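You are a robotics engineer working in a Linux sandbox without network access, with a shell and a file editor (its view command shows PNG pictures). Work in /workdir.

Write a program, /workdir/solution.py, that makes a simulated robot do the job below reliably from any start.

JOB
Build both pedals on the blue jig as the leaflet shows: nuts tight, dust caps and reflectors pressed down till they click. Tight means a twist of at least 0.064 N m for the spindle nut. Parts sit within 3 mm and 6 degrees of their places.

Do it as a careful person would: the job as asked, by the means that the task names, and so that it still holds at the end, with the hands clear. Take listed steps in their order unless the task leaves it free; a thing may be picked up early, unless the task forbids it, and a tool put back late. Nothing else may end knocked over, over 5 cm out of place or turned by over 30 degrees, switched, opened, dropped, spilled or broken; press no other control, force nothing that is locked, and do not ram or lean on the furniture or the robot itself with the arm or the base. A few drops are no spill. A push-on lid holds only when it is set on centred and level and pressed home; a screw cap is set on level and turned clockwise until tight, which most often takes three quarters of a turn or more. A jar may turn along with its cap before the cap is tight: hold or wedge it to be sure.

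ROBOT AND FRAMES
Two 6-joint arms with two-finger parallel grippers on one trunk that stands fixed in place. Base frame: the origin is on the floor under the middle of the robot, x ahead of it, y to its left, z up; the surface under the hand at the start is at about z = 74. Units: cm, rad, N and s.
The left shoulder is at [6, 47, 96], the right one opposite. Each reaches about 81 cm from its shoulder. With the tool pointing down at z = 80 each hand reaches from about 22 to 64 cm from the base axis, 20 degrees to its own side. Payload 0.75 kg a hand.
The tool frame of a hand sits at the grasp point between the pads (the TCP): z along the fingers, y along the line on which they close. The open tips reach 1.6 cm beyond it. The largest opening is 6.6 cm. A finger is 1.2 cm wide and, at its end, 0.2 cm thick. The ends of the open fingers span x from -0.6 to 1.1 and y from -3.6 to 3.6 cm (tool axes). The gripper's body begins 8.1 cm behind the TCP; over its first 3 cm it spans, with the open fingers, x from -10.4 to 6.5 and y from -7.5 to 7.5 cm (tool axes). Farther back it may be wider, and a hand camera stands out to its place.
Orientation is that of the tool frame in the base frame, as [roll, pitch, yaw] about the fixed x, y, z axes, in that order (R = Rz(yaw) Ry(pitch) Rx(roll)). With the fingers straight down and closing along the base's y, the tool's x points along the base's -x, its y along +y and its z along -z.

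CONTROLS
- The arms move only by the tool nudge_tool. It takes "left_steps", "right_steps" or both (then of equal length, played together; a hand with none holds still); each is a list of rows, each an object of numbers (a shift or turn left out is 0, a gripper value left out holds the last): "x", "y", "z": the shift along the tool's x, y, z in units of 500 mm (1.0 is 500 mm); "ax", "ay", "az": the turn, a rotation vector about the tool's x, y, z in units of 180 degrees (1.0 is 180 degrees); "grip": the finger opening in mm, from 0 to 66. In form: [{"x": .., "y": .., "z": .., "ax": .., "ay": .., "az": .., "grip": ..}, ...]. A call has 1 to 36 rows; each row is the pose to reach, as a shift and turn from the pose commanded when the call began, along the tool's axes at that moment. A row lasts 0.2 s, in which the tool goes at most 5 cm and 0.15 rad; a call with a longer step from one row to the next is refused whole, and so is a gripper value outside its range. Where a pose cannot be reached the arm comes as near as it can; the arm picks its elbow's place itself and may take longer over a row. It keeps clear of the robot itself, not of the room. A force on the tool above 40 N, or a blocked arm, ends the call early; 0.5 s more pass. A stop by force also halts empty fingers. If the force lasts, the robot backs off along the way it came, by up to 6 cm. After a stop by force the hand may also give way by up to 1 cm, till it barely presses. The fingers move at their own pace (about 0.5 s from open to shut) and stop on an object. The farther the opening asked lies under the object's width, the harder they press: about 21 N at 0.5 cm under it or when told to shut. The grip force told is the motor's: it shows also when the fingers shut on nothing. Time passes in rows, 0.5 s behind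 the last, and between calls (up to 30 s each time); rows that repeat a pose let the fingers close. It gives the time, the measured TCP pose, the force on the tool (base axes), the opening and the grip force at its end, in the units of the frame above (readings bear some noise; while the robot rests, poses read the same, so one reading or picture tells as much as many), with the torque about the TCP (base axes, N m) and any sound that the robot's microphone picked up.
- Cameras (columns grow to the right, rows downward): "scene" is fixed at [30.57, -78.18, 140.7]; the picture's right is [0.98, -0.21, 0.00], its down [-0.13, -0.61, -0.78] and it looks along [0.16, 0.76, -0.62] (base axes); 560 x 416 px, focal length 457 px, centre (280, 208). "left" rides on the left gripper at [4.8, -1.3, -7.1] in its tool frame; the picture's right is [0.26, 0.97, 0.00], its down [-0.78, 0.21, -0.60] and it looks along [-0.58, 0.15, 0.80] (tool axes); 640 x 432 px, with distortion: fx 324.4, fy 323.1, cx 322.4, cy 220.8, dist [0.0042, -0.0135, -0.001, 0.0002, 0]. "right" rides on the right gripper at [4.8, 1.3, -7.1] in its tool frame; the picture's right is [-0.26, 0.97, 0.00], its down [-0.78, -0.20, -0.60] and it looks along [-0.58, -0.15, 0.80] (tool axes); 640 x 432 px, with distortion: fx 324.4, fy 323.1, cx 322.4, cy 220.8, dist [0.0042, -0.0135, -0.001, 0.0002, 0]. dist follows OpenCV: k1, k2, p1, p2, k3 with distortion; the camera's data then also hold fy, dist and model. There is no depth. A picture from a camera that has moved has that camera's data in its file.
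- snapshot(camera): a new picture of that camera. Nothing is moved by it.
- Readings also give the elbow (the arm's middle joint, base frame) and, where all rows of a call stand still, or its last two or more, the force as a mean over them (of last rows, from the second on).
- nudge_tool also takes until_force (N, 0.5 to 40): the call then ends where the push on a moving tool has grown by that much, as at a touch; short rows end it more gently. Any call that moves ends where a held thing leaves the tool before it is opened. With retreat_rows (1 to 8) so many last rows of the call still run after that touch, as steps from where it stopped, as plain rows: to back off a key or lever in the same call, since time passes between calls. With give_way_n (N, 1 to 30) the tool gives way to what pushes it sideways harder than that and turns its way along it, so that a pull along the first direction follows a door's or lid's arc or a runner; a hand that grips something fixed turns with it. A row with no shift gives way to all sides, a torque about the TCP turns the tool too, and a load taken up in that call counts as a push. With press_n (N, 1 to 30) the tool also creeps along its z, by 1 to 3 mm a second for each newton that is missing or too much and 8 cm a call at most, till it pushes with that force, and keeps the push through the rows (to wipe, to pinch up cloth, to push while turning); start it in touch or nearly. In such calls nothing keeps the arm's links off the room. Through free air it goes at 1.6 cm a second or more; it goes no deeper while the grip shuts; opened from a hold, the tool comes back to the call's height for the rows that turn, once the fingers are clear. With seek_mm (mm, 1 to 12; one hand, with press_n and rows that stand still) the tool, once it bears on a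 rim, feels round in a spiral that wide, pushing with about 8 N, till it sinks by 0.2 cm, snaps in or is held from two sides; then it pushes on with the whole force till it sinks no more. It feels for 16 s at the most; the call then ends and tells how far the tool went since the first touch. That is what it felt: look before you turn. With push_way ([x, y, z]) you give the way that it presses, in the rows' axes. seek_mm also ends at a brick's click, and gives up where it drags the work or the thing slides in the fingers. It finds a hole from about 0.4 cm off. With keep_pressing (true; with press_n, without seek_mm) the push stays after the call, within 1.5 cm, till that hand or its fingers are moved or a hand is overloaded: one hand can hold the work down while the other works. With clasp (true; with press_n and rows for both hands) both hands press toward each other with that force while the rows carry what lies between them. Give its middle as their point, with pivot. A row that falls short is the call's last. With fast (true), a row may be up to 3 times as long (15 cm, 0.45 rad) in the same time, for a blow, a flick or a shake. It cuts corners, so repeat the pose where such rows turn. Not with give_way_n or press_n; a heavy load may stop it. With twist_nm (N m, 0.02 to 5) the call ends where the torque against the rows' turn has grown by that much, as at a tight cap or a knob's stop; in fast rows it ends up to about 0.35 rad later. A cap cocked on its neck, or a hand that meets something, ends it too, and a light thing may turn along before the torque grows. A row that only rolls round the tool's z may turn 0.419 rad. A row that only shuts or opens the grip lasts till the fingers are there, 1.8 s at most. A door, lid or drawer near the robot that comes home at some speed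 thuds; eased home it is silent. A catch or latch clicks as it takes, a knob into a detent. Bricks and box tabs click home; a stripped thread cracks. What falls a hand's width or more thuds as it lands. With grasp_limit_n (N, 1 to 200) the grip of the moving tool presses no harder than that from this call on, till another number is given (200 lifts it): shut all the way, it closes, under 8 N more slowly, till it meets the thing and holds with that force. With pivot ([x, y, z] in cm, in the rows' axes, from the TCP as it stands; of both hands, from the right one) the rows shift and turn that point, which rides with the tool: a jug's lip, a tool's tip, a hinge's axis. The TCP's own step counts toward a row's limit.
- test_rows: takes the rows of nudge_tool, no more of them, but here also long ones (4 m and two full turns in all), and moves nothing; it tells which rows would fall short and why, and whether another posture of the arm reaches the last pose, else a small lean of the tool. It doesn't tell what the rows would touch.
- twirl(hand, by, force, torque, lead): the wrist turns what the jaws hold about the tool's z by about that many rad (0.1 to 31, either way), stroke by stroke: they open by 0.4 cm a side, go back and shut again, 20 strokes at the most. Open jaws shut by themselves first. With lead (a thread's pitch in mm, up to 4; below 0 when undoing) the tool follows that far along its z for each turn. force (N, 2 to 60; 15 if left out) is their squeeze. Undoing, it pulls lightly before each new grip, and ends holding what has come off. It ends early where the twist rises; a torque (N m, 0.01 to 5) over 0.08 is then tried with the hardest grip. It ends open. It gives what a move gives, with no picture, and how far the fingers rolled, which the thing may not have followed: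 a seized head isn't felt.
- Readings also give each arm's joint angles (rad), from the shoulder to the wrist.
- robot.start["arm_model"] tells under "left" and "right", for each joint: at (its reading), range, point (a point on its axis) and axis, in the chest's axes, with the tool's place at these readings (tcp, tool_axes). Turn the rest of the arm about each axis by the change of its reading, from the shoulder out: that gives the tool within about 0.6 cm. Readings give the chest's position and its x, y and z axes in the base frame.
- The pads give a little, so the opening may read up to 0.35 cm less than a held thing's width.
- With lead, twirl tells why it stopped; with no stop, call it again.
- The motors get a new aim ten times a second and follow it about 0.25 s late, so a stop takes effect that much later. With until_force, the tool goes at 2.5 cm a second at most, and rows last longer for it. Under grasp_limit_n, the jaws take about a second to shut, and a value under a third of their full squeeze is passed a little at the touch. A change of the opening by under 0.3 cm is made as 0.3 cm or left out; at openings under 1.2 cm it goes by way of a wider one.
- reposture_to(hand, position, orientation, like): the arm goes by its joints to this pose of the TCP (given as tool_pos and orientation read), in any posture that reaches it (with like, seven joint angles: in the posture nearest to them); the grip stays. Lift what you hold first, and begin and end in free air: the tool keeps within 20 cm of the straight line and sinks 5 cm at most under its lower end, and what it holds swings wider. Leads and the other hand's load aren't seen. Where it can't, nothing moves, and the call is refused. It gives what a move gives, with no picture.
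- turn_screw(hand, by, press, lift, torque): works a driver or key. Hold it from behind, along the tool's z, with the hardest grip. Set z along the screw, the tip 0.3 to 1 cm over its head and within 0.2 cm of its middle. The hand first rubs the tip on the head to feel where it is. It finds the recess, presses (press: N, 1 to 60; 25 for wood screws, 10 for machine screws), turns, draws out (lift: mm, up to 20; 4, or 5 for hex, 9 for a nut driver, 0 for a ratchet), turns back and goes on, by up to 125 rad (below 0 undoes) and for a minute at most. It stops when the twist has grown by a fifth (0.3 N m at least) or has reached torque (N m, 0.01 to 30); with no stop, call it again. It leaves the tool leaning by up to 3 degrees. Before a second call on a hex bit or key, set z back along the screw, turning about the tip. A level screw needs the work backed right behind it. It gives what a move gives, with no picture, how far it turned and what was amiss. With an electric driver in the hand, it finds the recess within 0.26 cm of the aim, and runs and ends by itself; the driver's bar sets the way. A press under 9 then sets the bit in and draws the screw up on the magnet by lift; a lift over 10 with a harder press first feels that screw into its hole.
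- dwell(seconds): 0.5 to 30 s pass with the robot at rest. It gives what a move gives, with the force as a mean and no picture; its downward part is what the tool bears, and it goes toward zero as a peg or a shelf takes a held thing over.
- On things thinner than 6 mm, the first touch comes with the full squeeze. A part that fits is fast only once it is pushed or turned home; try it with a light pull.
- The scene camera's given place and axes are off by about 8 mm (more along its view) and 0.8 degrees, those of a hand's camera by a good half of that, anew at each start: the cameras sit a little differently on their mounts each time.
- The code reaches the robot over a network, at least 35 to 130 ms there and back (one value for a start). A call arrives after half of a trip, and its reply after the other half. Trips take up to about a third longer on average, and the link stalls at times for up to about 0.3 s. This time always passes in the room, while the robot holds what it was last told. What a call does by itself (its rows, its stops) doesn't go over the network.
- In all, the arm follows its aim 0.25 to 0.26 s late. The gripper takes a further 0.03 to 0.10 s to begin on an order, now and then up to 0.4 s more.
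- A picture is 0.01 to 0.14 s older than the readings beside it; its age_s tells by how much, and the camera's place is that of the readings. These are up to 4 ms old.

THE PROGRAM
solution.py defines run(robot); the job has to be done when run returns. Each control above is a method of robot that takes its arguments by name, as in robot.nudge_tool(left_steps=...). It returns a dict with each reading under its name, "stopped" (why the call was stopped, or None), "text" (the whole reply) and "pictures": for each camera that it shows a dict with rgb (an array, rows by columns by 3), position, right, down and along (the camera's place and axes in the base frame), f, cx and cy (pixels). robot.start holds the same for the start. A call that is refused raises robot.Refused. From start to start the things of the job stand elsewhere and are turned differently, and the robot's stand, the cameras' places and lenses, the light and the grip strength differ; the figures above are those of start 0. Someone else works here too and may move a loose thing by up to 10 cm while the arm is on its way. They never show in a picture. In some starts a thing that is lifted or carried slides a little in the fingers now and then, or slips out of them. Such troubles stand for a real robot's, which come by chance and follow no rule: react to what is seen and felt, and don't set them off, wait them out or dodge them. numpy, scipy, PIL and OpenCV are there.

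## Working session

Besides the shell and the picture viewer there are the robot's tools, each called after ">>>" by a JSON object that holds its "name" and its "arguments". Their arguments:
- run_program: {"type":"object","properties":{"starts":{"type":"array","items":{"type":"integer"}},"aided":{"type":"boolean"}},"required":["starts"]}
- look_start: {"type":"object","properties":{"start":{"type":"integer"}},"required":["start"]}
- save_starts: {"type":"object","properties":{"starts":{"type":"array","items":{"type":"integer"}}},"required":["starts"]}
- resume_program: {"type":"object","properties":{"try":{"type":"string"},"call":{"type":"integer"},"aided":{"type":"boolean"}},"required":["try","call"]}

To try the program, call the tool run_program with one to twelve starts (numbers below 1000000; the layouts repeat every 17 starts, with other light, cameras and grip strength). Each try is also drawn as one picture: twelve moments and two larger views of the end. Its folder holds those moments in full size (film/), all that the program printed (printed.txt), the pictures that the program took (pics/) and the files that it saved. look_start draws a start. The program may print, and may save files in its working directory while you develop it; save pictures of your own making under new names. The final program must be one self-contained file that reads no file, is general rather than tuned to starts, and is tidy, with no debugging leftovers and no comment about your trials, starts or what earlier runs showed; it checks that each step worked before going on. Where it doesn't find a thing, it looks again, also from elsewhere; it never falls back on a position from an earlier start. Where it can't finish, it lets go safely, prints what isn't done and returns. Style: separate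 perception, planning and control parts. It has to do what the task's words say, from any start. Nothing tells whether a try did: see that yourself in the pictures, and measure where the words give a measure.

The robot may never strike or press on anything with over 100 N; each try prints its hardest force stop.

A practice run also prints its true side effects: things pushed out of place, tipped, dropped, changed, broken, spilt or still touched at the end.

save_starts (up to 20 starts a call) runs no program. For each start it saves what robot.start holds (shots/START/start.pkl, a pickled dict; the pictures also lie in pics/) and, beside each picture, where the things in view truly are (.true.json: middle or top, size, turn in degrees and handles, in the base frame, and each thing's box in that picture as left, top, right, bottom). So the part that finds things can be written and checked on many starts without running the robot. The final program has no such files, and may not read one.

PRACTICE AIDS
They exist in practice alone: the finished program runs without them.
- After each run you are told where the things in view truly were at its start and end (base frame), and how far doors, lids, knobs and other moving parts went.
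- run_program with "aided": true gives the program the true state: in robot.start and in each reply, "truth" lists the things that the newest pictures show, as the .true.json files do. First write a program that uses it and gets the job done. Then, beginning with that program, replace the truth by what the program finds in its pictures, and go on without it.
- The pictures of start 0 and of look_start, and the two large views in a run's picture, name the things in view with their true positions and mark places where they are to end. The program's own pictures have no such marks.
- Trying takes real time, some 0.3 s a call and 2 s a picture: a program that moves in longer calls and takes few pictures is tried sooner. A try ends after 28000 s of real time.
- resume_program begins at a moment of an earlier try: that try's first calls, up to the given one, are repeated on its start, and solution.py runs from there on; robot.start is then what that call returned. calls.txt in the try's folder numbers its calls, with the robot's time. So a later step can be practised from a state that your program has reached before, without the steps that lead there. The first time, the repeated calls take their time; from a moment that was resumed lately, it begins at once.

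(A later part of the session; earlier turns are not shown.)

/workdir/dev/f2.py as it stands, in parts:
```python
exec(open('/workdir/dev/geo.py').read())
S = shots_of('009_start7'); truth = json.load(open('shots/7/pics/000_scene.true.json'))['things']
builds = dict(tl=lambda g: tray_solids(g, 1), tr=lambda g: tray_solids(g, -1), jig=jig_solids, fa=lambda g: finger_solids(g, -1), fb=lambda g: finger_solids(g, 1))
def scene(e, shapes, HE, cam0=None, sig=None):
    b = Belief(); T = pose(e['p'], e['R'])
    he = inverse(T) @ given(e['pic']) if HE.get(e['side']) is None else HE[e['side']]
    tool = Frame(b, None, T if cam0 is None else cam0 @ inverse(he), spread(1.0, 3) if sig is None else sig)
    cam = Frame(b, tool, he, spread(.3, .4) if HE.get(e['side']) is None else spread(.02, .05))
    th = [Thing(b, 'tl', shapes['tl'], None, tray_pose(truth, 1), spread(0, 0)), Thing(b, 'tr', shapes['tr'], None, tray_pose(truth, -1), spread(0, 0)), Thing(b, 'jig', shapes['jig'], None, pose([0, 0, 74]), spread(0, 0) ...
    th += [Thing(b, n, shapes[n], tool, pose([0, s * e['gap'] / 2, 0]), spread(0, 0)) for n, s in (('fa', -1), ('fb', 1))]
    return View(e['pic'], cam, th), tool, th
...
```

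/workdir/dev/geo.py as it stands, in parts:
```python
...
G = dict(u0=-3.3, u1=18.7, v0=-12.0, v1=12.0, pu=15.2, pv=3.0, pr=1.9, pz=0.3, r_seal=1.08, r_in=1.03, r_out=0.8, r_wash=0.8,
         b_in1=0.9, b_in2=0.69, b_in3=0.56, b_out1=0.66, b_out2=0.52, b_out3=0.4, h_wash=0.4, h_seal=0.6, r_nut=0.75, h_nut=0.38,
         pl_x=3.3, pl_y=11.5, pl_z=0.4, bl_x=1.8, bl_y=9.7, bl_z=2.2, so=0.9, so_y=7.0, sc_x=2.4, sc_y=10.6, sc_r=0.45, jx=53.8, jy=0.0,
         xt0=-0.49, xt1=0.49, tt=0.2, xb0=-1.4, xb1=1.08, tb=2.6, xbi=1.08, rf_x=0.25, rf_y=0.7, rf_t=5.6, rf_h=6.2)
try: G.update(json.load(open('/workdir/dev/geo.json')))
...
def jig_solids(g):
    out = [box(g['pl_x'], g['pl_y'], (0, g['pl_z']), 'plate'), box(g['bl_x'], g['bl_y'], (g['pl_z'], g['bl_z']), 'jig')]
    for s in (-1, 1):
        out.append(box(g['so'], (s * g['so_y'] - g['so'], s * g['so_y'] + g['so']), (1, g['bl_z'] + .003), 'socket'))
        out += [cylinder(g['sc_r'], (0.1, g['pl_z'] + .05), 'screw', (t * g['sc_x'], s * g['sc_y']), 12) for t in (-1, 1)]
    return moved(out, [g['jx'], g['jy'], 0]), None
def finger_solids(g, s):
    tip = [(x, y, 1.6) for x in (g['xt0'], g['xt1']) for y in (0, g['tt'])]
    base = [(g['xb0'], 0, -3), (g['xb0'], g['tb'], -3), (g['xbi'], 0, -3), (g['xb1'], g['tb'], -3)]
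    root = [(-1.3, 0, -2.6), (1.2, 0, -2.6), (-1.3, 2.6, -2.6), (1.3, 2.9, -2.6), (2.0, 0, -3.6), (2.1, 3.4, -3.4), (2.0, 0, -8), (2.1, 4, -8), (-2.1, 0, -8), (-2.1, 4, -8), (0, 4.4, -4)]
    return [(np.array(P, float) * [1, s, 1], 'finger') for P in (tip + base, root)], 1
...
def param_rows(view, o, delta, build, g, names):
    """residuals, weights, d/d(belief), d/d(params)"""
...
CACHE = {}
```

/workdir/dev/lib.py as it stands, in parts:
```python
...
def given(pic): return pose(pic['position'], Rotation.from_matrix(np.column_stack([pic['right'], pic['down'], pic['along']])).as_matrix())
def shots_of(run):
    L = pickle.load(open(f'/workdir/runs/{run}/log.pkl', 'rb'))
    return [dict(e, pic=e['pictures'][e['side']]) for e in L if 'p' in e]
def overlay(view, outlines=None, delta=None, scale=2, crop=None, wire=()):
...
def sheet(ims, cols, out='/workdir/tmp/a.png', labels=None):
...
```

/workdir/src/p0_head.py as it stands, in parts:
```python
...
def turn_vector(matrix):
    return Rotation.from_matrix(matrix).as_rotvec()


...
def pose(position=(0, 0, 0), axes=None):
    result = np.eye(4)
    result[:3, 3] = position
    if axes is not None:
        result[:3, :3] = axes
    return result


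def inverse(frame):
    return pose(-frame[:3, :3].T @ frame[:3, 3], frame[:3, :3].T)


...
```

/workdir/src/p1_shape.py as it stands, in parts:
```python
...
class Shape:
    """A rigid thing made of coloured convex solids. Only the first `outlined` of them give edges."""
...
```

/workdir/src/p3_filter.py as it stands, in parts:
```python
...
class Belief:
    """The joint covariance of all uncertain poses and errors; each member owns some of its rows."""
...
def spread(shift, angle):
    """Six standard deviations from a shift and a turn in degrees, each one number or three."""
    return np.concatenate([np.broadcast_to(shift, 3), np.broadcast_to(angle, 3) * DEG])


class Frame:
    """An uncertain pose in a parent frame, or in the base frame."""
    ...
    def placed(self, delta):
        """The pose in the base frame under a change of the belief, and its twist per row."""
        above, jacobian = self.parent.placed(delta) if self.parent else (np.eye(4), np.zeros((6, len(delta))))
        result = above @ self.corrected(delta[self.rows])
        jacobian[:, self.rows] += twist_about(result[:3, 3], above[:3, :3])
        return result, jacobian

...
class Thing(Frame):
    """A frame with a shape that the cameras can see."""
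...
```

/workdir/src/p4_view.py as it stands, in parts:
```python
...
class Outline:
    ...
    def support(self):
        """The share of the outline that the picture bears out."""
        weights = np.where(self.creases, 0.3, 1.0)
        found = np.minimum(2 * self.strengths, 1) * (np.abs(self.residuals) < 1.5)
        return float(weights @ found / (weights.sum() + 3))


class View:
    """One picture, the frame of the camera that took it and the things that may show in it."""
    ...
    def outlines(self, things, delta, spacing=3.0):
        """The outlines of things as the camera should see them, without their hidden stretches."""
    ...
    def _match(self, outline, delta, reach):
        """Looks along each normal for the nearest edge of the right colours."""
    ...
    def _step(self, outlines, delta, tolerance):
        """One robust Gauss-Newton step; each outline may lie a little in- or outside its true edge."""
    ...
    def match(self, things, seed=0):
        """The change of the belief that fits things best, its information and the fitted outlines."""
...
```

View /workdir/tmp/a.png

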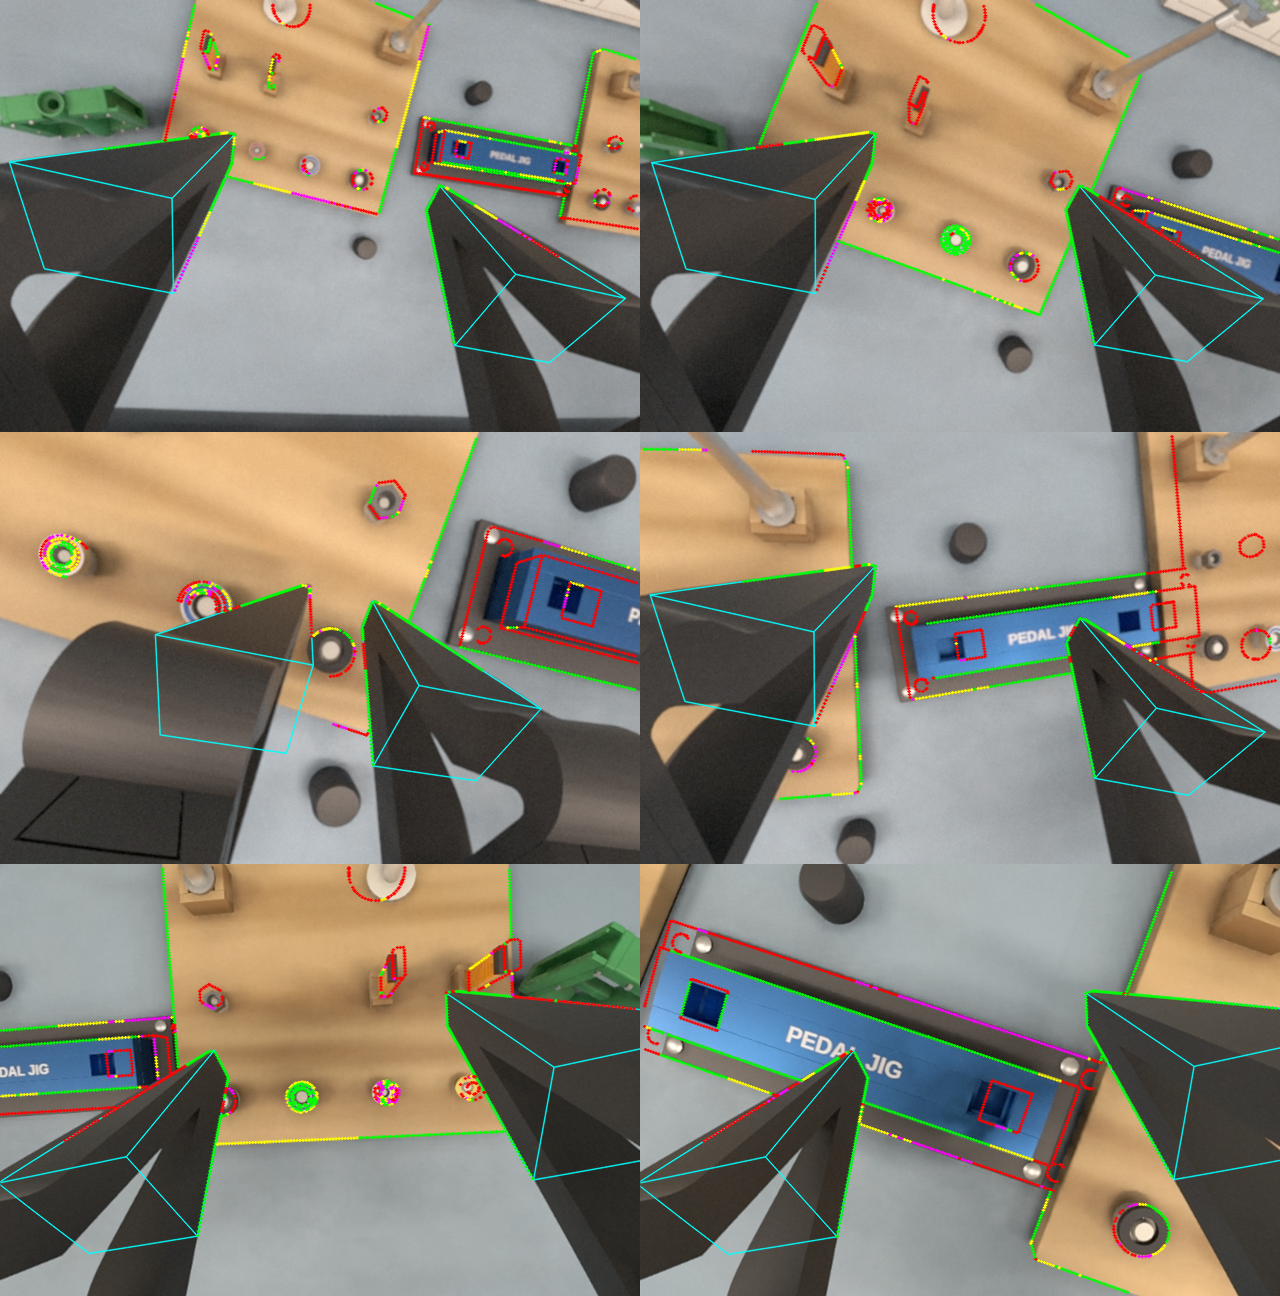

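```bash
cd /workdir; python - <<'E'
import re
s=open('dev/geo.py').read()
s=s.replace("xbi=1.08,","xbi=1.08, yb=0.2, yt=0.0,")
s=s.replace("for y in (0, g['tt'])]","for y in (g['yt'], g['tt'])]").replace("(g['xb0'], 0, -3)","(g['xb0'], g['yb'], -3)").replace("(g['xbi'], 0, -3)","(g['xbi'], g['yb'], -3)")
s=s.replace("root = [(-1.3, 0, -2.6), (1.2, 0, -2.6),","root = [(-1.3, 0.2, -2.6), (1.2, 0.2, -2.6),").replace("(2.0, 0, -3.6)","(2.0, .25, -3.6)").replace("(2.0, 0, -8)","(2.0, .4, -8)").replace("(-2.1, 0, -8)","(-2.1, .4, -8)")
open('dev/geo.py','w').write(s)
E
cat > dev/f3.py <<'E'
__name__ = 'x'
exec(open('/workdir/dev/f2.py').read())
def bundle(items, names, g, sig=0.3):
    """items: (view, [(outline, build)], delta)"""
    H = np.eye(len(names)) / sig ** 2; bb = np.zeros(len(names)); CACHE.clear(); ss = []
    for v, obs, delta, tol in items:
        if not obs: continue
        rows = [param_rows(v, o, delta, bld, g, names) for o, bld in obs]
        r, A, J = map(np.concatenate, zip(*rows))
        w = np.concatenate([o.strengths * np.where(o.creases, .4, 1) for o, _ in obs]) / (1 + (r / tol) ** 2) ** 2 / 1.5 ** 2
        ss.append(np.sqrt(np.sum(w * r * r) / w.sum()))
        P = v.belief.cov; L = A.T @ (A * w[:, None]); C = np.linalg.solve(np.eye(len(P)) + P @ L, P)
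        r = r + A @ delta; AJ = A.T @ (J * w[:, None])
        H += J.T @ (J * w[:, None]) - AJ.T @ C @ AJ; bb += J.T @ (w * r) - AJ.T @ C @ (A.T @ (w * r))
    d = np.linalg.solve(H, bb)
    for n, x in zip(names, d): g[n] = float(g[n] + x)
    print('rms', np.mean(ss).round(3), 'max step', np.abs(d).max().round(3))
    return np.sqrt(np.diag(np.linalg.inv(H)))
def rematch(v, things, delta, reach, tol):
    os_ = v.outlines(things, delta)
    for _ in range(2):
        for o in os_: v._match(o, delta, reach)
        for _ in range(2): delta, _i = v._step(os_, delta, tol)
    return os_, delta
E
cat > dev/f4.py <<'E'
exec(open('/workdir/dev/f3.py').read())
G.update(pl_y=11.2, bl_y=9.4, so_y=6.6, sc_y=10.4, bl_z=2.8, jy=0.3, pv=3.6, pr=1.7)
names = 'u0 u1 v0 v1 pu pv pr pz r_seal r_in r_out r_wash b_in1 b_in2 b_in3 b_out1 b_out2 b_out3 h_wash r_nut pl_x pl_y pl_z bl_x bl_y bl_z so so_y sc_x sc_y sc_r jx jy rf_x rf_y rf_t rf_h'.split()
far = [k for k, e in enumerate(S) if e['p'][2] > 91]
for it, (use, reach, tol, search) in enumerate([(far, 9, 6, 1), (far, 8, 4, 0), (far, 6, 3, 1), (far, 4, 2, 0), (range(len(S)), 5, 2.5, 1), (range(len(S)), 3, 1.5, 0), (range(len(S)), 3, 1, 1), (range(len(S)), 2, 1, 0)]):
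    shapes = {k: Shape(*f(G)) for k, f in builds.items()}; items = []
    for k in use:
        e = S[k]; v, tool, th = scene(e, shapes, {})
        if search: e['delta'] = v.match(th[:3])[0]
        os_, e['delta'] = rematch(v, th[:3], e['delta'], reach, tol)
        items.append((v, [(o, builds[o.thing.name]) for o in os_], e['delta'], tol))
    sd = bundle(items, names, G)
print({n: (round(G[n], 3), round(float(s), 3)) for n, s in zip(names, sd)})
json.dump(G, open('dev/geo.json', 'w'))
print([round(np.mean([o.support() for o, _ in i[1]] or [0]), 2).item() for i in items])
sheet([overlay(items[k][0], [o for o, _ in items[k][1]], items[k][2], 1) for k in (0, 2, 6, 11, 25, 35)], 2)
E
time python dev/f4.py
```

```text
rms 1.701 max step 0.629
rms 0.833 max step 0.179
rms 0.616 max step 0.115
rms 0.486 max step 0.091
rms 0.56 max step 0.066
rms 0.424 max step 0.021
rms 0.337 max step 0.01
rms 0.329 max step 0.007
{'u0': (-3.465, 0.004), 'u1': (19.396, 0.011), 'v0': (-12.321, 0.004), 'v1': (12.551, 0.011), 'pu': (15.246, 0.017), 'pv': (4.317, 0.011), 'pr': (1.694, 0.01), 'pz': (0.384, 0.041), 'r_seal': (1.082, 0.003), 'r_in': (0.935, 0.3), 'r_out': (0.855, 0.005), 'r_wash': (0.793, 0.008), 'b_in1': (0.945, 0.004), 'b_in2': (0.731, 0.004), 'b_in3': (0.59, 0.005), 'b_out1': (0.68, 0.004), 'b_out2': (0.527, 0.005), 'b_out3': (0.392, 0.005), 'h_wash': (0.361, 0.013), 'r_nut': (0.732, 0.005), 'pl_x': (3.577, 0.002), 'pl_y': (10.775, 0.006), 'pl_z': (0.514, 0.01), 'bl_x': (1.826, 0.002), 'bl_y': (9.172, 0.006), 'bl_z': (3.08, 0.008), 'so': (0.781, 0.004), 'so_y': (6.809, 0.009), 'sc_x': (2.808, 0.006), 'sc_y': (9.987, 0.007), 'sc_r': (0.442, 0.004), 'jx': (53.992, 0.004), 'jy': (0.982, 0.004), 'rf_x': (0.207, 0.004), 'rf_y': (0.633, 0.007), 'rf_t': (5.562, 0.02), 'rf_h': (6.138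, 0.022)}
[0.85, 0.82, 0.81, 0.73, 0.83, 0.75, 0.85, 0.83, 0.87, 0.82, 0.82, 0.81, 0.83, 0.84, 0.83, 0.78, 0.8, 0.64, 0.72, 0.9, 0.82, 0.88, 0.61, 0.89, 0.86, 0.89, 0.69, 0.78, 0.8, 0.75, 0.76, 0.88, 0.82, 0.92, 0.91, 0.91, 0.89, 0.77, 0.74, 0.81, 0.66, 0.86, 0.84, 0.91, 0.9, 0.82]
real	1m5.789s
user	1m37.399s
sys	0m3.456s
```

View /workdir/tmp/a.png

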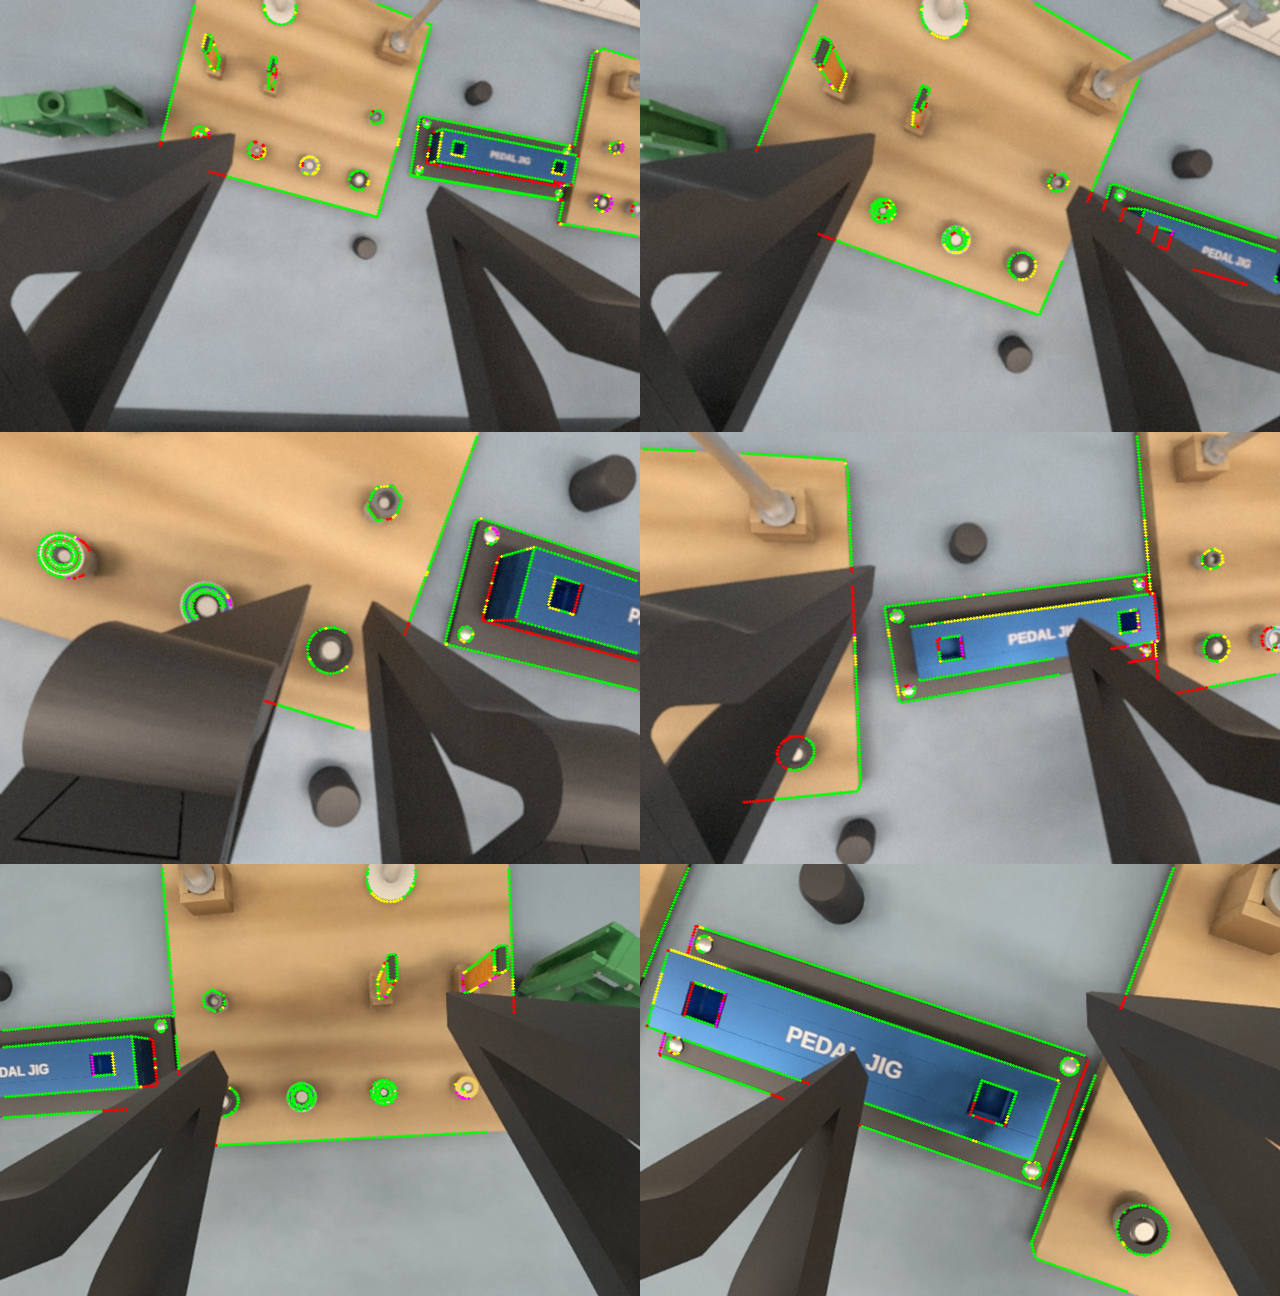

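```bash
cd /workdir; python - <<'E'
import json
s=open('dev/f3.py').read()
s=s.replace("rows = [param_rows(v, o, delta, bld, g, names) for o, bld in obs]","rows = [param_rows(getattr(o, 'view', v), o, delta, bld, g, names) for o, bld in obs]")
open('dev/f3.py','w').write(s)
s=open('dev/geo.py').read()
s=s.replace("so=0.9,","so=0.9, so2=0.85,").replace("(s * g['so_y'] - g['so'], s * g['so_y'] + g['so'])","(s * g['so_y'] - g['so2'], s * g['so_y'] + g['so2'])")
open('dev/geo.py','w').write(s)
g=json.load(open('dev/geo.json')); g.update(r_in=1.06,b_in1=0.92); json.dump(g,open('dev/geo.json','w'))
E
cat > dev/f5.py <<'E'
exec(open('/workdir/dev/f3.py').read())
groups = [[e for k, e in enumerate(S) if e['side'] == sd and k % 23 in (2, 5, 6, 7, 8, 12)] for sd in ('left', 'right')]
groups.append([e for e in shots_of('004_start7')[-5:]])
for i in range(17):
    st = pickle.load(open(f'shots/{i}/start.pkl', 'rb'))
    for sd in ('left', 'right'):
        groups.append([dict(pic=st['pictures'][sd], p=np.array(st[sd + '_tool_pos']), R=Rotation.from_euler('xyz', st[sd + '_orientation']).as_matrix(), gap=st[sd + '_finger_gap'], side=sd)])
names = 'xt0 xt1 tt xb0 xb1 tb xbi yb yt'.split()
for it, (reach, tol) in enumerate([(7, 4), (5, 3), (4, 2), (3, 1.5), (2, 1), (2, 1)]):
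    shapes = {k: Shape(*builds[k](G)) for k in ('fa', 'fb')}; items = []; hes = []
    for gr in groups:
        b = Belief(); e = gr[0]; he = inverse(pose(e['p'], e['R'])) @ given(e['pic']); cam = Frame(b, None, he, spread(.3, .35))
        views = [View(e['pic'], cam, [Thing(b, n, shapes[n], None, pose([0, s * e['gap'] / 2, 0]), spread(0, 0)) for n, s in (('fa', -1), ('fb', 1))]) for e in gr]
        delta = views[0].match(views[0].things)[0]; obs = []
        for v in views:
            for o in v.outlines(v.things, delta): o.view = v; v._match(o, delta, reach); obs.append((o, builds[o.thing.name]))
        for _ in range(3): delta, _i = views[0]._step([o for o, _ in obs], delta, tol)
        items.append((views[0], obs, delta, tol)); hes.append(np.r_[cam.placed(delta)[0][:3, 3], delta[:3], delta[3:6] / DEG])
    sd = bundle(items, names, G, 0.15)
print({n: (round(G[n], 3), round(float(s), 3)) for n, s in zip(names, sd)})
json.dump(G, open('dev/geo.json', 'w'))
hes = np.array(hes); print(hes[:3]); 
for k in (3, 4): print(hes[k::2].mean(0), hes[k::2].std(0))
print([round(np.mean([o.support() for o, _ in i[1]] or [0]), 2).item() for i in items])
ims = []
for gi, vi in ((0, 0), (0, 2), (0, 3), (1, 2), (1, 3), (1, 4)):
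    v = list({id(o.view): o.view for o, _ in items[gi][1]}.values())[vi]
    ims.append(overlay(v, [o for o, _ in items[gi][1] if o.view is v], items[gi][2], 1, crop=(0, 100, 640, 332)))
sheet(ims, 2)
E
time python dev/f5.py
```

```text
rms 1.13 max step 0.477
rms 0.773 max step 0.254
rms 0.257 max step 0.096
rms 0.198 max step 0.036
rms 0.182 max step 0.007
rms 0.18 max step 0.006
{'xt0': (-0.166, 0.041), 'xt1': (0.816, 0.041), 'tt': (0.178, 0.011), 'xb0': (-1.793, 0.042), 'xb1': (1.739, 0.041), 'tb': (2.184, 0.019), 'xbi': (1.317, 0.093), 'yb': (0.438, 0.007), 'yt': (-0.006, 0.004)}
[[ 5.007 -1.738 -7.539  0.245 -0.546 -0.442  0.185 -0.064 -0.285]
 [ 4.638  1.021 -6.592 -0.084 -0.207  0.48   0.173  0.042  0.272]
 [ 5.018 -1.716 -7.565  0.154 -0.389 -0.5    0.15  -0.018 -0.205]]
[ 4.802 -1.334 -7.156 -0.037 -0.061 -0.102  0.022 -0.014 -0.023] [0.483 0.243 0.488 0.514 0.241 0.494 0.195 0.235 0.264]
[ 4.808  1.31  -7.032  0.016  0.019 -0.02   0.095  0.017 -0.078] [0.296 0.271 0.364 0.298 0.266 0.367 0.259 0.223 0.231]
[0.85, 0.82, 0.69, 0.9, 0.89, 0.82, 0.88, 0.87, 0.92, 0.92, 0.85, 0.88, 0.94, 0.89, 0.92, 0.91, 0.91, 0.87, 0.9, 0.8, 0.94, 0.91, 0.86, 0.76, 0.87, 0.77, 0.82, 0.81, 0.89, 0.88, 0.91, 0.87, 0.72, 0.86, 0.92, 0.86, 0.88]
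real	0m29.330s
user	0m30.482s
sys	0m2.049s
```

View /workdir/tmp/a.png

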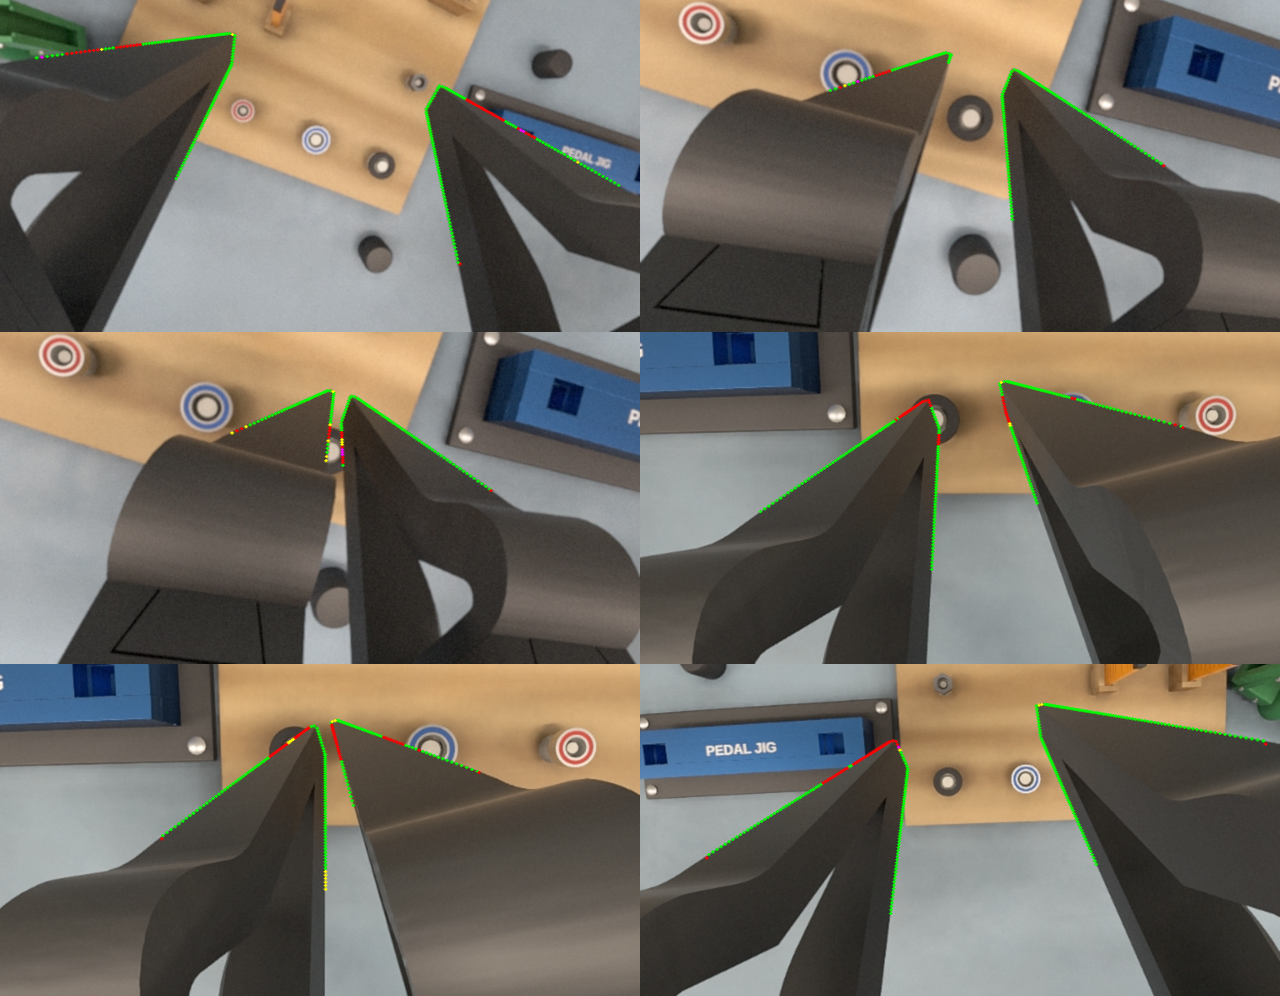

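```bash
cd /workdir; cat > dev/f6.py <<'E'
exec(open('/workdir/dev/f3.py').read())
names = 'u0 u1 v0 v1 pu pv pr pz r_seal r_out r_wash b_in1 b_in2 b_in3 b_out1 b_out2 b_out3 h_wash r_nut pl_x pl_y pl_z bl_x bl_y bl_z so so2 so_y sc_x sc_y sc_r jx jy rf_x rf_y rf_t rf_h'.split()
shapes = {k: Shape(*f(G)) for k, f in builds.items()}; HE = {}
for sd in ('left', 'right'):
    gr = [e for k, e in enumerate(S) if e['side'] == sd and k % 23 in (2, 5, 6, 7, 8, 12)]
    b = Belief(); e = gr[0]; cam = Frame(b, None, inverse(pose(e['p'], e['R'])) @ given(e['pic']), spread(.4, .4))
    for e in gr:
        v = View(e['pic'], cam, [Thing(b, n, shapes[n], None, pose([0, s * e['gap'] / 2, 0]), spread(0, 0)) for n, s in (('fa', -1), ('fb', 1))]); v.fit(v.things)
    HE[sd] = cam.pose; print(sd, cam.pose[:3, 3], np.sqrt(np.diag(b.cov)[:6]))
for it in range(4):
    shapes = {k: Shape(*f(G)) for k, f in builds.items()}; items = []
    for e in S:
        v, tool, th = scene(e, shapes, HE)
        if it == 0: e['delta'] = v.match(th[:3])[0]
        os_, e['delta'] = rematch(v, th[:3], e['delta'], 3, 1)
        items.append((v, [(o, builds[o.thing.name]) for o in os_], e['delta'], 1))
        e['true'] = v.camera.placed(e['delta'])[0] @ inverse(HE[e['side']]); e['info'] = v._step(os_, e['delta'], 1)[1][:6, :6]
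    if it < 3: sd = bundle(items, names, G)
print({n: round(G[n], 3) for n in names}); json.dump(G, open('dev/geo.json', 'w'))
for k, e in enumerate(S):
    dp = e['true'][:3, 3] - e['p']; dr = turn_vector(e['true'][:3, :3] @ e['R'].T)
    sdv = np.sqrt(np.diag(np.linalg.inv(e['info'] + 1e-3 * np.eye(6))))
    print(k, e['side'][0], (e['q'] / DEG).round(0), dp.round(2), (e['R'].T @ dp).round(2), (dr / DEG).round(2), (e['R'].T @ dr / DEG).round(2), sdv[:3].max().round(2), (sdv[3:].max() / DEG).round(2))
pickle.dump([{k: e[k] for k in ('side', 'p', 'R', 'q', 'true', 'info')} for e in S], open('tmp/kin009.pkl', 'wb'))
E
time python dev/f6.py
```

```text
left [ 5.009 -1.737 -7.539] [0.007 0.012 0.014 0.001 0.001 0.001]
right [ 4.638  1.021 -6.59 ] [0.006 0.008 0.01  0.001 0.001 0.001]
rms 0.339 max step 0.019
rms 0.333 max step 0.013
rms 0.333 max step 0.008
{'u0': -3.467, 'u1': 19.392, 'v0': -12.317, 'v1': 12.557, 'pu': 15.253, 'pv': 4.319, 'pr': 1.697, 'pz': 0.372, 'r_seal': 1.08, 'r_out': 0.856, 'r_wash': 0.795, 'b_in1': 0.94, 'b_in2': 0.731, 'b_in3': 0.591, 'b_out1': 0.681, 'b_out2': 0.528, 'b_out3': 0.394, 'h_wash': 0.356, 'r_nut': 0.732, 'pl_x': 3.576, 'pl_y': 10.777, 'pl_z': 0.517, 'bl_x': 1.823, 'bl_y': 9.176, 'bl_z': 3.098, 'so': 0.766, 'so2': 0.889, 'so_y': 6.786, 'sc_x': 2.806, 'sc_y': 9.989, 'sc_r': 0.443, 'jx': 53.989, 'jy': 0.982, 'rf_x': 0.207, 'rf_y': 0.634, 'rf_t': 5.572, 'rf_h': 6.149}
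0 l [  33.   -0.  102.  -18.   51. -146.] [-0.25 -0.43  0.2 ] [-0.07  0.45 -0.28] [-1.79 -0.79  1.84] [-0.48  0.97 -2.46] 0.07 0.14
1 l [  29.   12.   98.  -20.   43. -143.] [-0.24 -0.38  0.21] [-0.07  0.39 -0.3 ] [-1.81 -0.76  1.82] [-0.54  0.85 -2.48] 0.06 0.13
2 l [  30.   17.  102.  -28.   36. -129.] [-0.29 -0.39  0.18] [-0.15  0.38 -0.31] [-2.01 -0.88  1.66] [-0.83  0.82 -2.49] 0.04 0.13
3 l [  27.   19.  114.  -44.   24. -111.] [-0.3  -0.4   0.12] [-0.22  0.38 -0.28] [-2.27 -0.63  1.55] [-1.11  0.43 -2.55] 0.02 0.11
4 l [  34.   24.  112.  -48.   23. -107.] [-0.35 -0.48  0.14] [-0.21  0.49 -0.3 ] [-2.09 -0.63  1.46] [-0.98  0.68 -2.35] 0.02 0.16
5 l [  39.   29.  103.  -44.   29. -107.] [-0.38 -0.43  0.12] [-0.25  0.44 -0.3 ] [-2.17 -0.3   1.6 ] [-0.96  0.34 -2.51] 0.02 0.15
6 l [  39.   30.  102.  -43.   29. -108.] [-0.38 -0.42  0.11] [-0.25  0.43 -0.29] [-2.14 -0.37  1.58] [-0.96  0.4  -2.48] 0.02 0.17
7 l [  39.   30.  102.  -43.   29. -108.] [-0.41 -0.41  0.09] [-0.28  0.42 -0.29] [-2.11 -0.59  1.61] [-0.92  0.61 -2.49] 0.02 0.18
8 l [  38.   22.   90.  -27.   46. -128.] [-0.28 -0.41  0.18] [-0.14  0.41 -0.31] [-1.97 -0.53  1.73] [-0.79  0.5  -2.5 ] 0.04 0.12
9 l [  33.   44.   51.  -22.   60. -138.] [-0.31 -0.33  0.16] [-0.19  0.31 -0.31] [-1.81 -0.78  1.74] [-0.64  0.66 -2.47] 0.06 0.14
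10 l [  41.   35.   65.  -14.   49. -156.] [-0.26 -0.37  0.27] [ 0.07  0.44 -0.29] [-1.94 -0.04  1.81] [-0.51  0.76 -2.49] 0.05 0.14
11 l [  41.   37.   73.  -17.   38. -152.] [-0.26 -0.36  0.28] [ 0.08  0.43 -0.28] [-1.96  0.14  1.75] [-0.55  0.63 -2.5 ] 0.03 0.11
12 l [  41.   42.   76.  -21.   30. -147.] [-0.35 -0.41  0.23] [-0.01  0.51 -0.28] [-1.86 -0.08  1.75] [-0.4   0.79 -2.4 ] 0.02 0.08
13 l [  42.   47.   71.  -12.   35. -157.] [-0.26 -0.41  0.18] [ 0.05  0.48 -0.18] [-1.49  0.02  2.02] [-0.19  0.67 -2.41] 0.02 0.07
14 l [  53.   43.   67.  -45.   50. -108.] [-0.41 -0.41  0.11] [-0.2   0.43 -0.36] [-2.6  -0.04  1.18] [-1.1   0.15 -2.63] 0.06 0.16
15 l [  44.   36.   61.   -6.   72. -157.] [-0.24 -0.48  0.15] [-0.    0.53 -0.16] [-1.01 -0.56  2.27] [-0.21  0.86 -2.38] 0.09 0.29
16 l [ 41.  21.  76.  -0.  55. -91.] [-0.17 -0.1  -0.01] [-0.19 -0.06 -0.01] [-2.17  0.02  2.19] [-1.41 -0.45 -2.71] 0.15 0.19
17 l [25. 16. 83. -0. 72. -0.] [-0.2  -0.15  0.07] [ 0.11 -0.22 -0.09] [-1.03 -1.07  2.34] [ 0.12 -1.41 -2.39] 0.07 0.16
18 l [ 24.   2. 115.  15.  43. -34.] [-0.02 -0.1   0.18] [-0.13 -0.08 -0.14] [-1.15 -0.39  2.54] [-0.58 -1.15 -2.5 ] 0.04 0.11
19 l [28. 16. 85. -5. 71. 33.] [-0.2  -0.27  0.09] [ 0.2  -0.25 -0.13] [-0.97 -1.31  2.55] [ 0.66 -1.22 -2.69] 0.07 0.16
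20 l [27.  7. 98. -0. 58. 90.] [-0.23 -0.29  0.13] [ 0.36  0.03 -0.15] [-1.22 -0.97  2.34] [ 1.41 -0.11 -2.43] 0.13 0.3
21 l [ 18.  12.  98.  20.  43. 143.] [-0.17 -0.11  0.23] [ 0.08  0.2  -0.22] [-1.16 -0.25  2.5 ] [ 0.76  0.99 -2.46] 0.09 0.21
22 l [ 22. -14. 109.   0.  76.   0.] [-0.73 -0.14 -0.33] [ 0.67 -0.4   0.23] [-1.09 -2.01  2.3 ] [-0.1  -2.28 -2.3 ] 0.15 0.23
23 r [  37.    3.   98.  -17.   52. -147.] [ 0.19  0.19 -0.06] [ 0.16 -0.15  0.17] [-5.13 -1.52  5.25] [-1.83  0.57 -7.25] 0.06 0.12
24 r [  33.   14.   94.  -19.   44. -144.] [ 0.07  0.29 -0.04] [ 0.07 -0.28  0.09] [-5.27 -1.33  5.56] [-1.67  0.69 -7.56] 0.07 0.19
25 r [  34.   20.   97.  -28.   37. -130.] [0.06 0.34 0.  ] [ 0.06 -0.34  0.04] [-5.3  -1.2   5.75] [-1.43  0.96 -7.72] 0.04 0.16
26 r [  32.   22.  111.  -43.   25. -113.] [0.16 0.39 0.08] [ 0.17 -0.39  0.01] [-4.9  -0.7   6.24] [-0.78  0.78 -7.89] 0.02 0.13
27 r [  38.   27.  107.  -44.   24. -111.] [0.11 0.45 0.04] [ 0.16 -0.43  0.05] [-5.12 -1.32  6.3 ] [-1.1   0.82 -8.11] 0.03 0.16
28 r [  42.   32.   96.  -39.   31. -112.] [0.15 0.42 0.03] [ 0.17 -0.41  0.07] [-5.33 -1.54  6.  ] [-1.43  1.1  -7.97] 0.03 0.17
29 r [  42.   32.   96.  -39.   31. -112.] [ 0.15  0.4  -0.01] [ 0.16 -0.38  0.1 ] [-5.11 -1.54  6.12] [-1.18  1.13 -7.95] 0.02 0.16
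30 r [  42.   32.   96.  -39.   31. -112.] [ 0.15  0.38 -0.01] [ 0.15 -0.37  0.1 ] [-5.06 -1.65  6.14] [-1.14  1.25 -7.95] 0.02 0.17
31 r [  41.   26.   84.  -26.   47. -130.] [0.09 0.3  0.01] [ 0.1  -0.29  0.04] [-5.16 -1.32  5.61] [-1.64  1.08 -7.49] 0.05 0.18
32 r [  36.   50.   40.  -21.   64. -140.] [ 0.04  0.22 -0.  ] [ 0.04 -0.22  0.02] [-5.36 -0.77  4.68] [-2.05  0.81 -6.81] 0.05 0.14
33 r [  44.   42.   54.  -13.   54. -156.] [ 0.06  0.22 -0.17] [ 0.04 -0.18  0.23] [-4.88 -2.24  5.21] [-1.75  0.03 -7.27] 0.04 0.12
34 r [  44.   43.   63.  -16.   43. -153.] [ 0.01  0.31 -0.18] [ 0.02 -0.28  0.23] [-5.15 -2.31  5.37] [-1.65 -0.1  -7.61] 0.03 0.08
35 r [  44.   48.   66.  -18.   35. -150.] [-0.02  0.35 -0.19] [ 0.   -0.33  0.23] [-5.25 -2.25  5.66] [-1.52 -0.23 -7.9 ] 0.02 0.11
36 r [  45.   52.   60.  -11.   41. -159.] [ 0.02  0.31 -0.16] [ 0.07 -0.26  0.22] [-4.57 -2.33  5.9 ] [-1.67 -0.29 -7.63] 0.03 0.14
37 r [  55.   50.   54.  -41.   54. -114.] [0.08 0.36 0.03] [ 0.11 -0.35  0.05] [-5.56 -2.01  4.44] [-1.24  1.55 -7.12] 0.04 0.11
38 r [  47.   44.   47.   -6.   78. -157.] [ 0.13  0.03 -0.25] [0.07 0.02 0.28] [-3.48 -1.83  5.61] [-2.55  0.26 -6.36] 0.08 0.26
39 r [ 44.  27.  68.  -0.  57. -90.] [ 0.15  0.01 -0.38] [0.09 0.07 0.39] [-3.98 -2.64  5.47] [-0.82  1.6  -7.03] 0.08 0.18
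40 r [30. 20. 77.  0. 74. -1.] [ 0.05  0.04 -0.19] [-0.03  0.01  0.2 ] [-3.32 -1.21  5.97] [ 2.58  0.63 -6.41] 0.07 0.17
41 r [ 29.   6. 110.  14.  44. -33.] [-0.11  0.1  -0.31] [0.11 0.15 0.29] [-3.55 -2.35  6.47] [ 1.09  1.53 -7.51] 0.04 0.1
42 r [32. 20. 80. -5. 72. 33.] [ 0.13  0.07 -0.07] [-0.12  0.07  0.09] [-3.55 -0.92  6.  ] [ 2.53 -0.97 -6.49] 0.06 0.13
43 r [31. 10. 93. -0. 59. 90.] [ 0.06  0.16 -0.18] [0.11 0.07 0.21] [-3.99 -1.58  5.96] [ 0.68 -2.21 -6.97] 0.09 0.2
44 r [ 23.  14.  93.  19.  44. 144.] [-0.11  0.31 -0.37] [-0.07 -0.29  0.4 ] [-4.42 -2.45  5.82] [-0.9  -1.66 -7.47] 0.07 0.15
45 r [ 23. -14. 109.   0.  76.   0.] [-0.33 -0.09 -0.53] [0.41 0.04 0.47] [-3.23 -1.56  5.53] [ 2.69 -0.21 -6.02] 0.22 0.29
real	0m21.948s
user	0m31.983s
sys	0m2.287s
```

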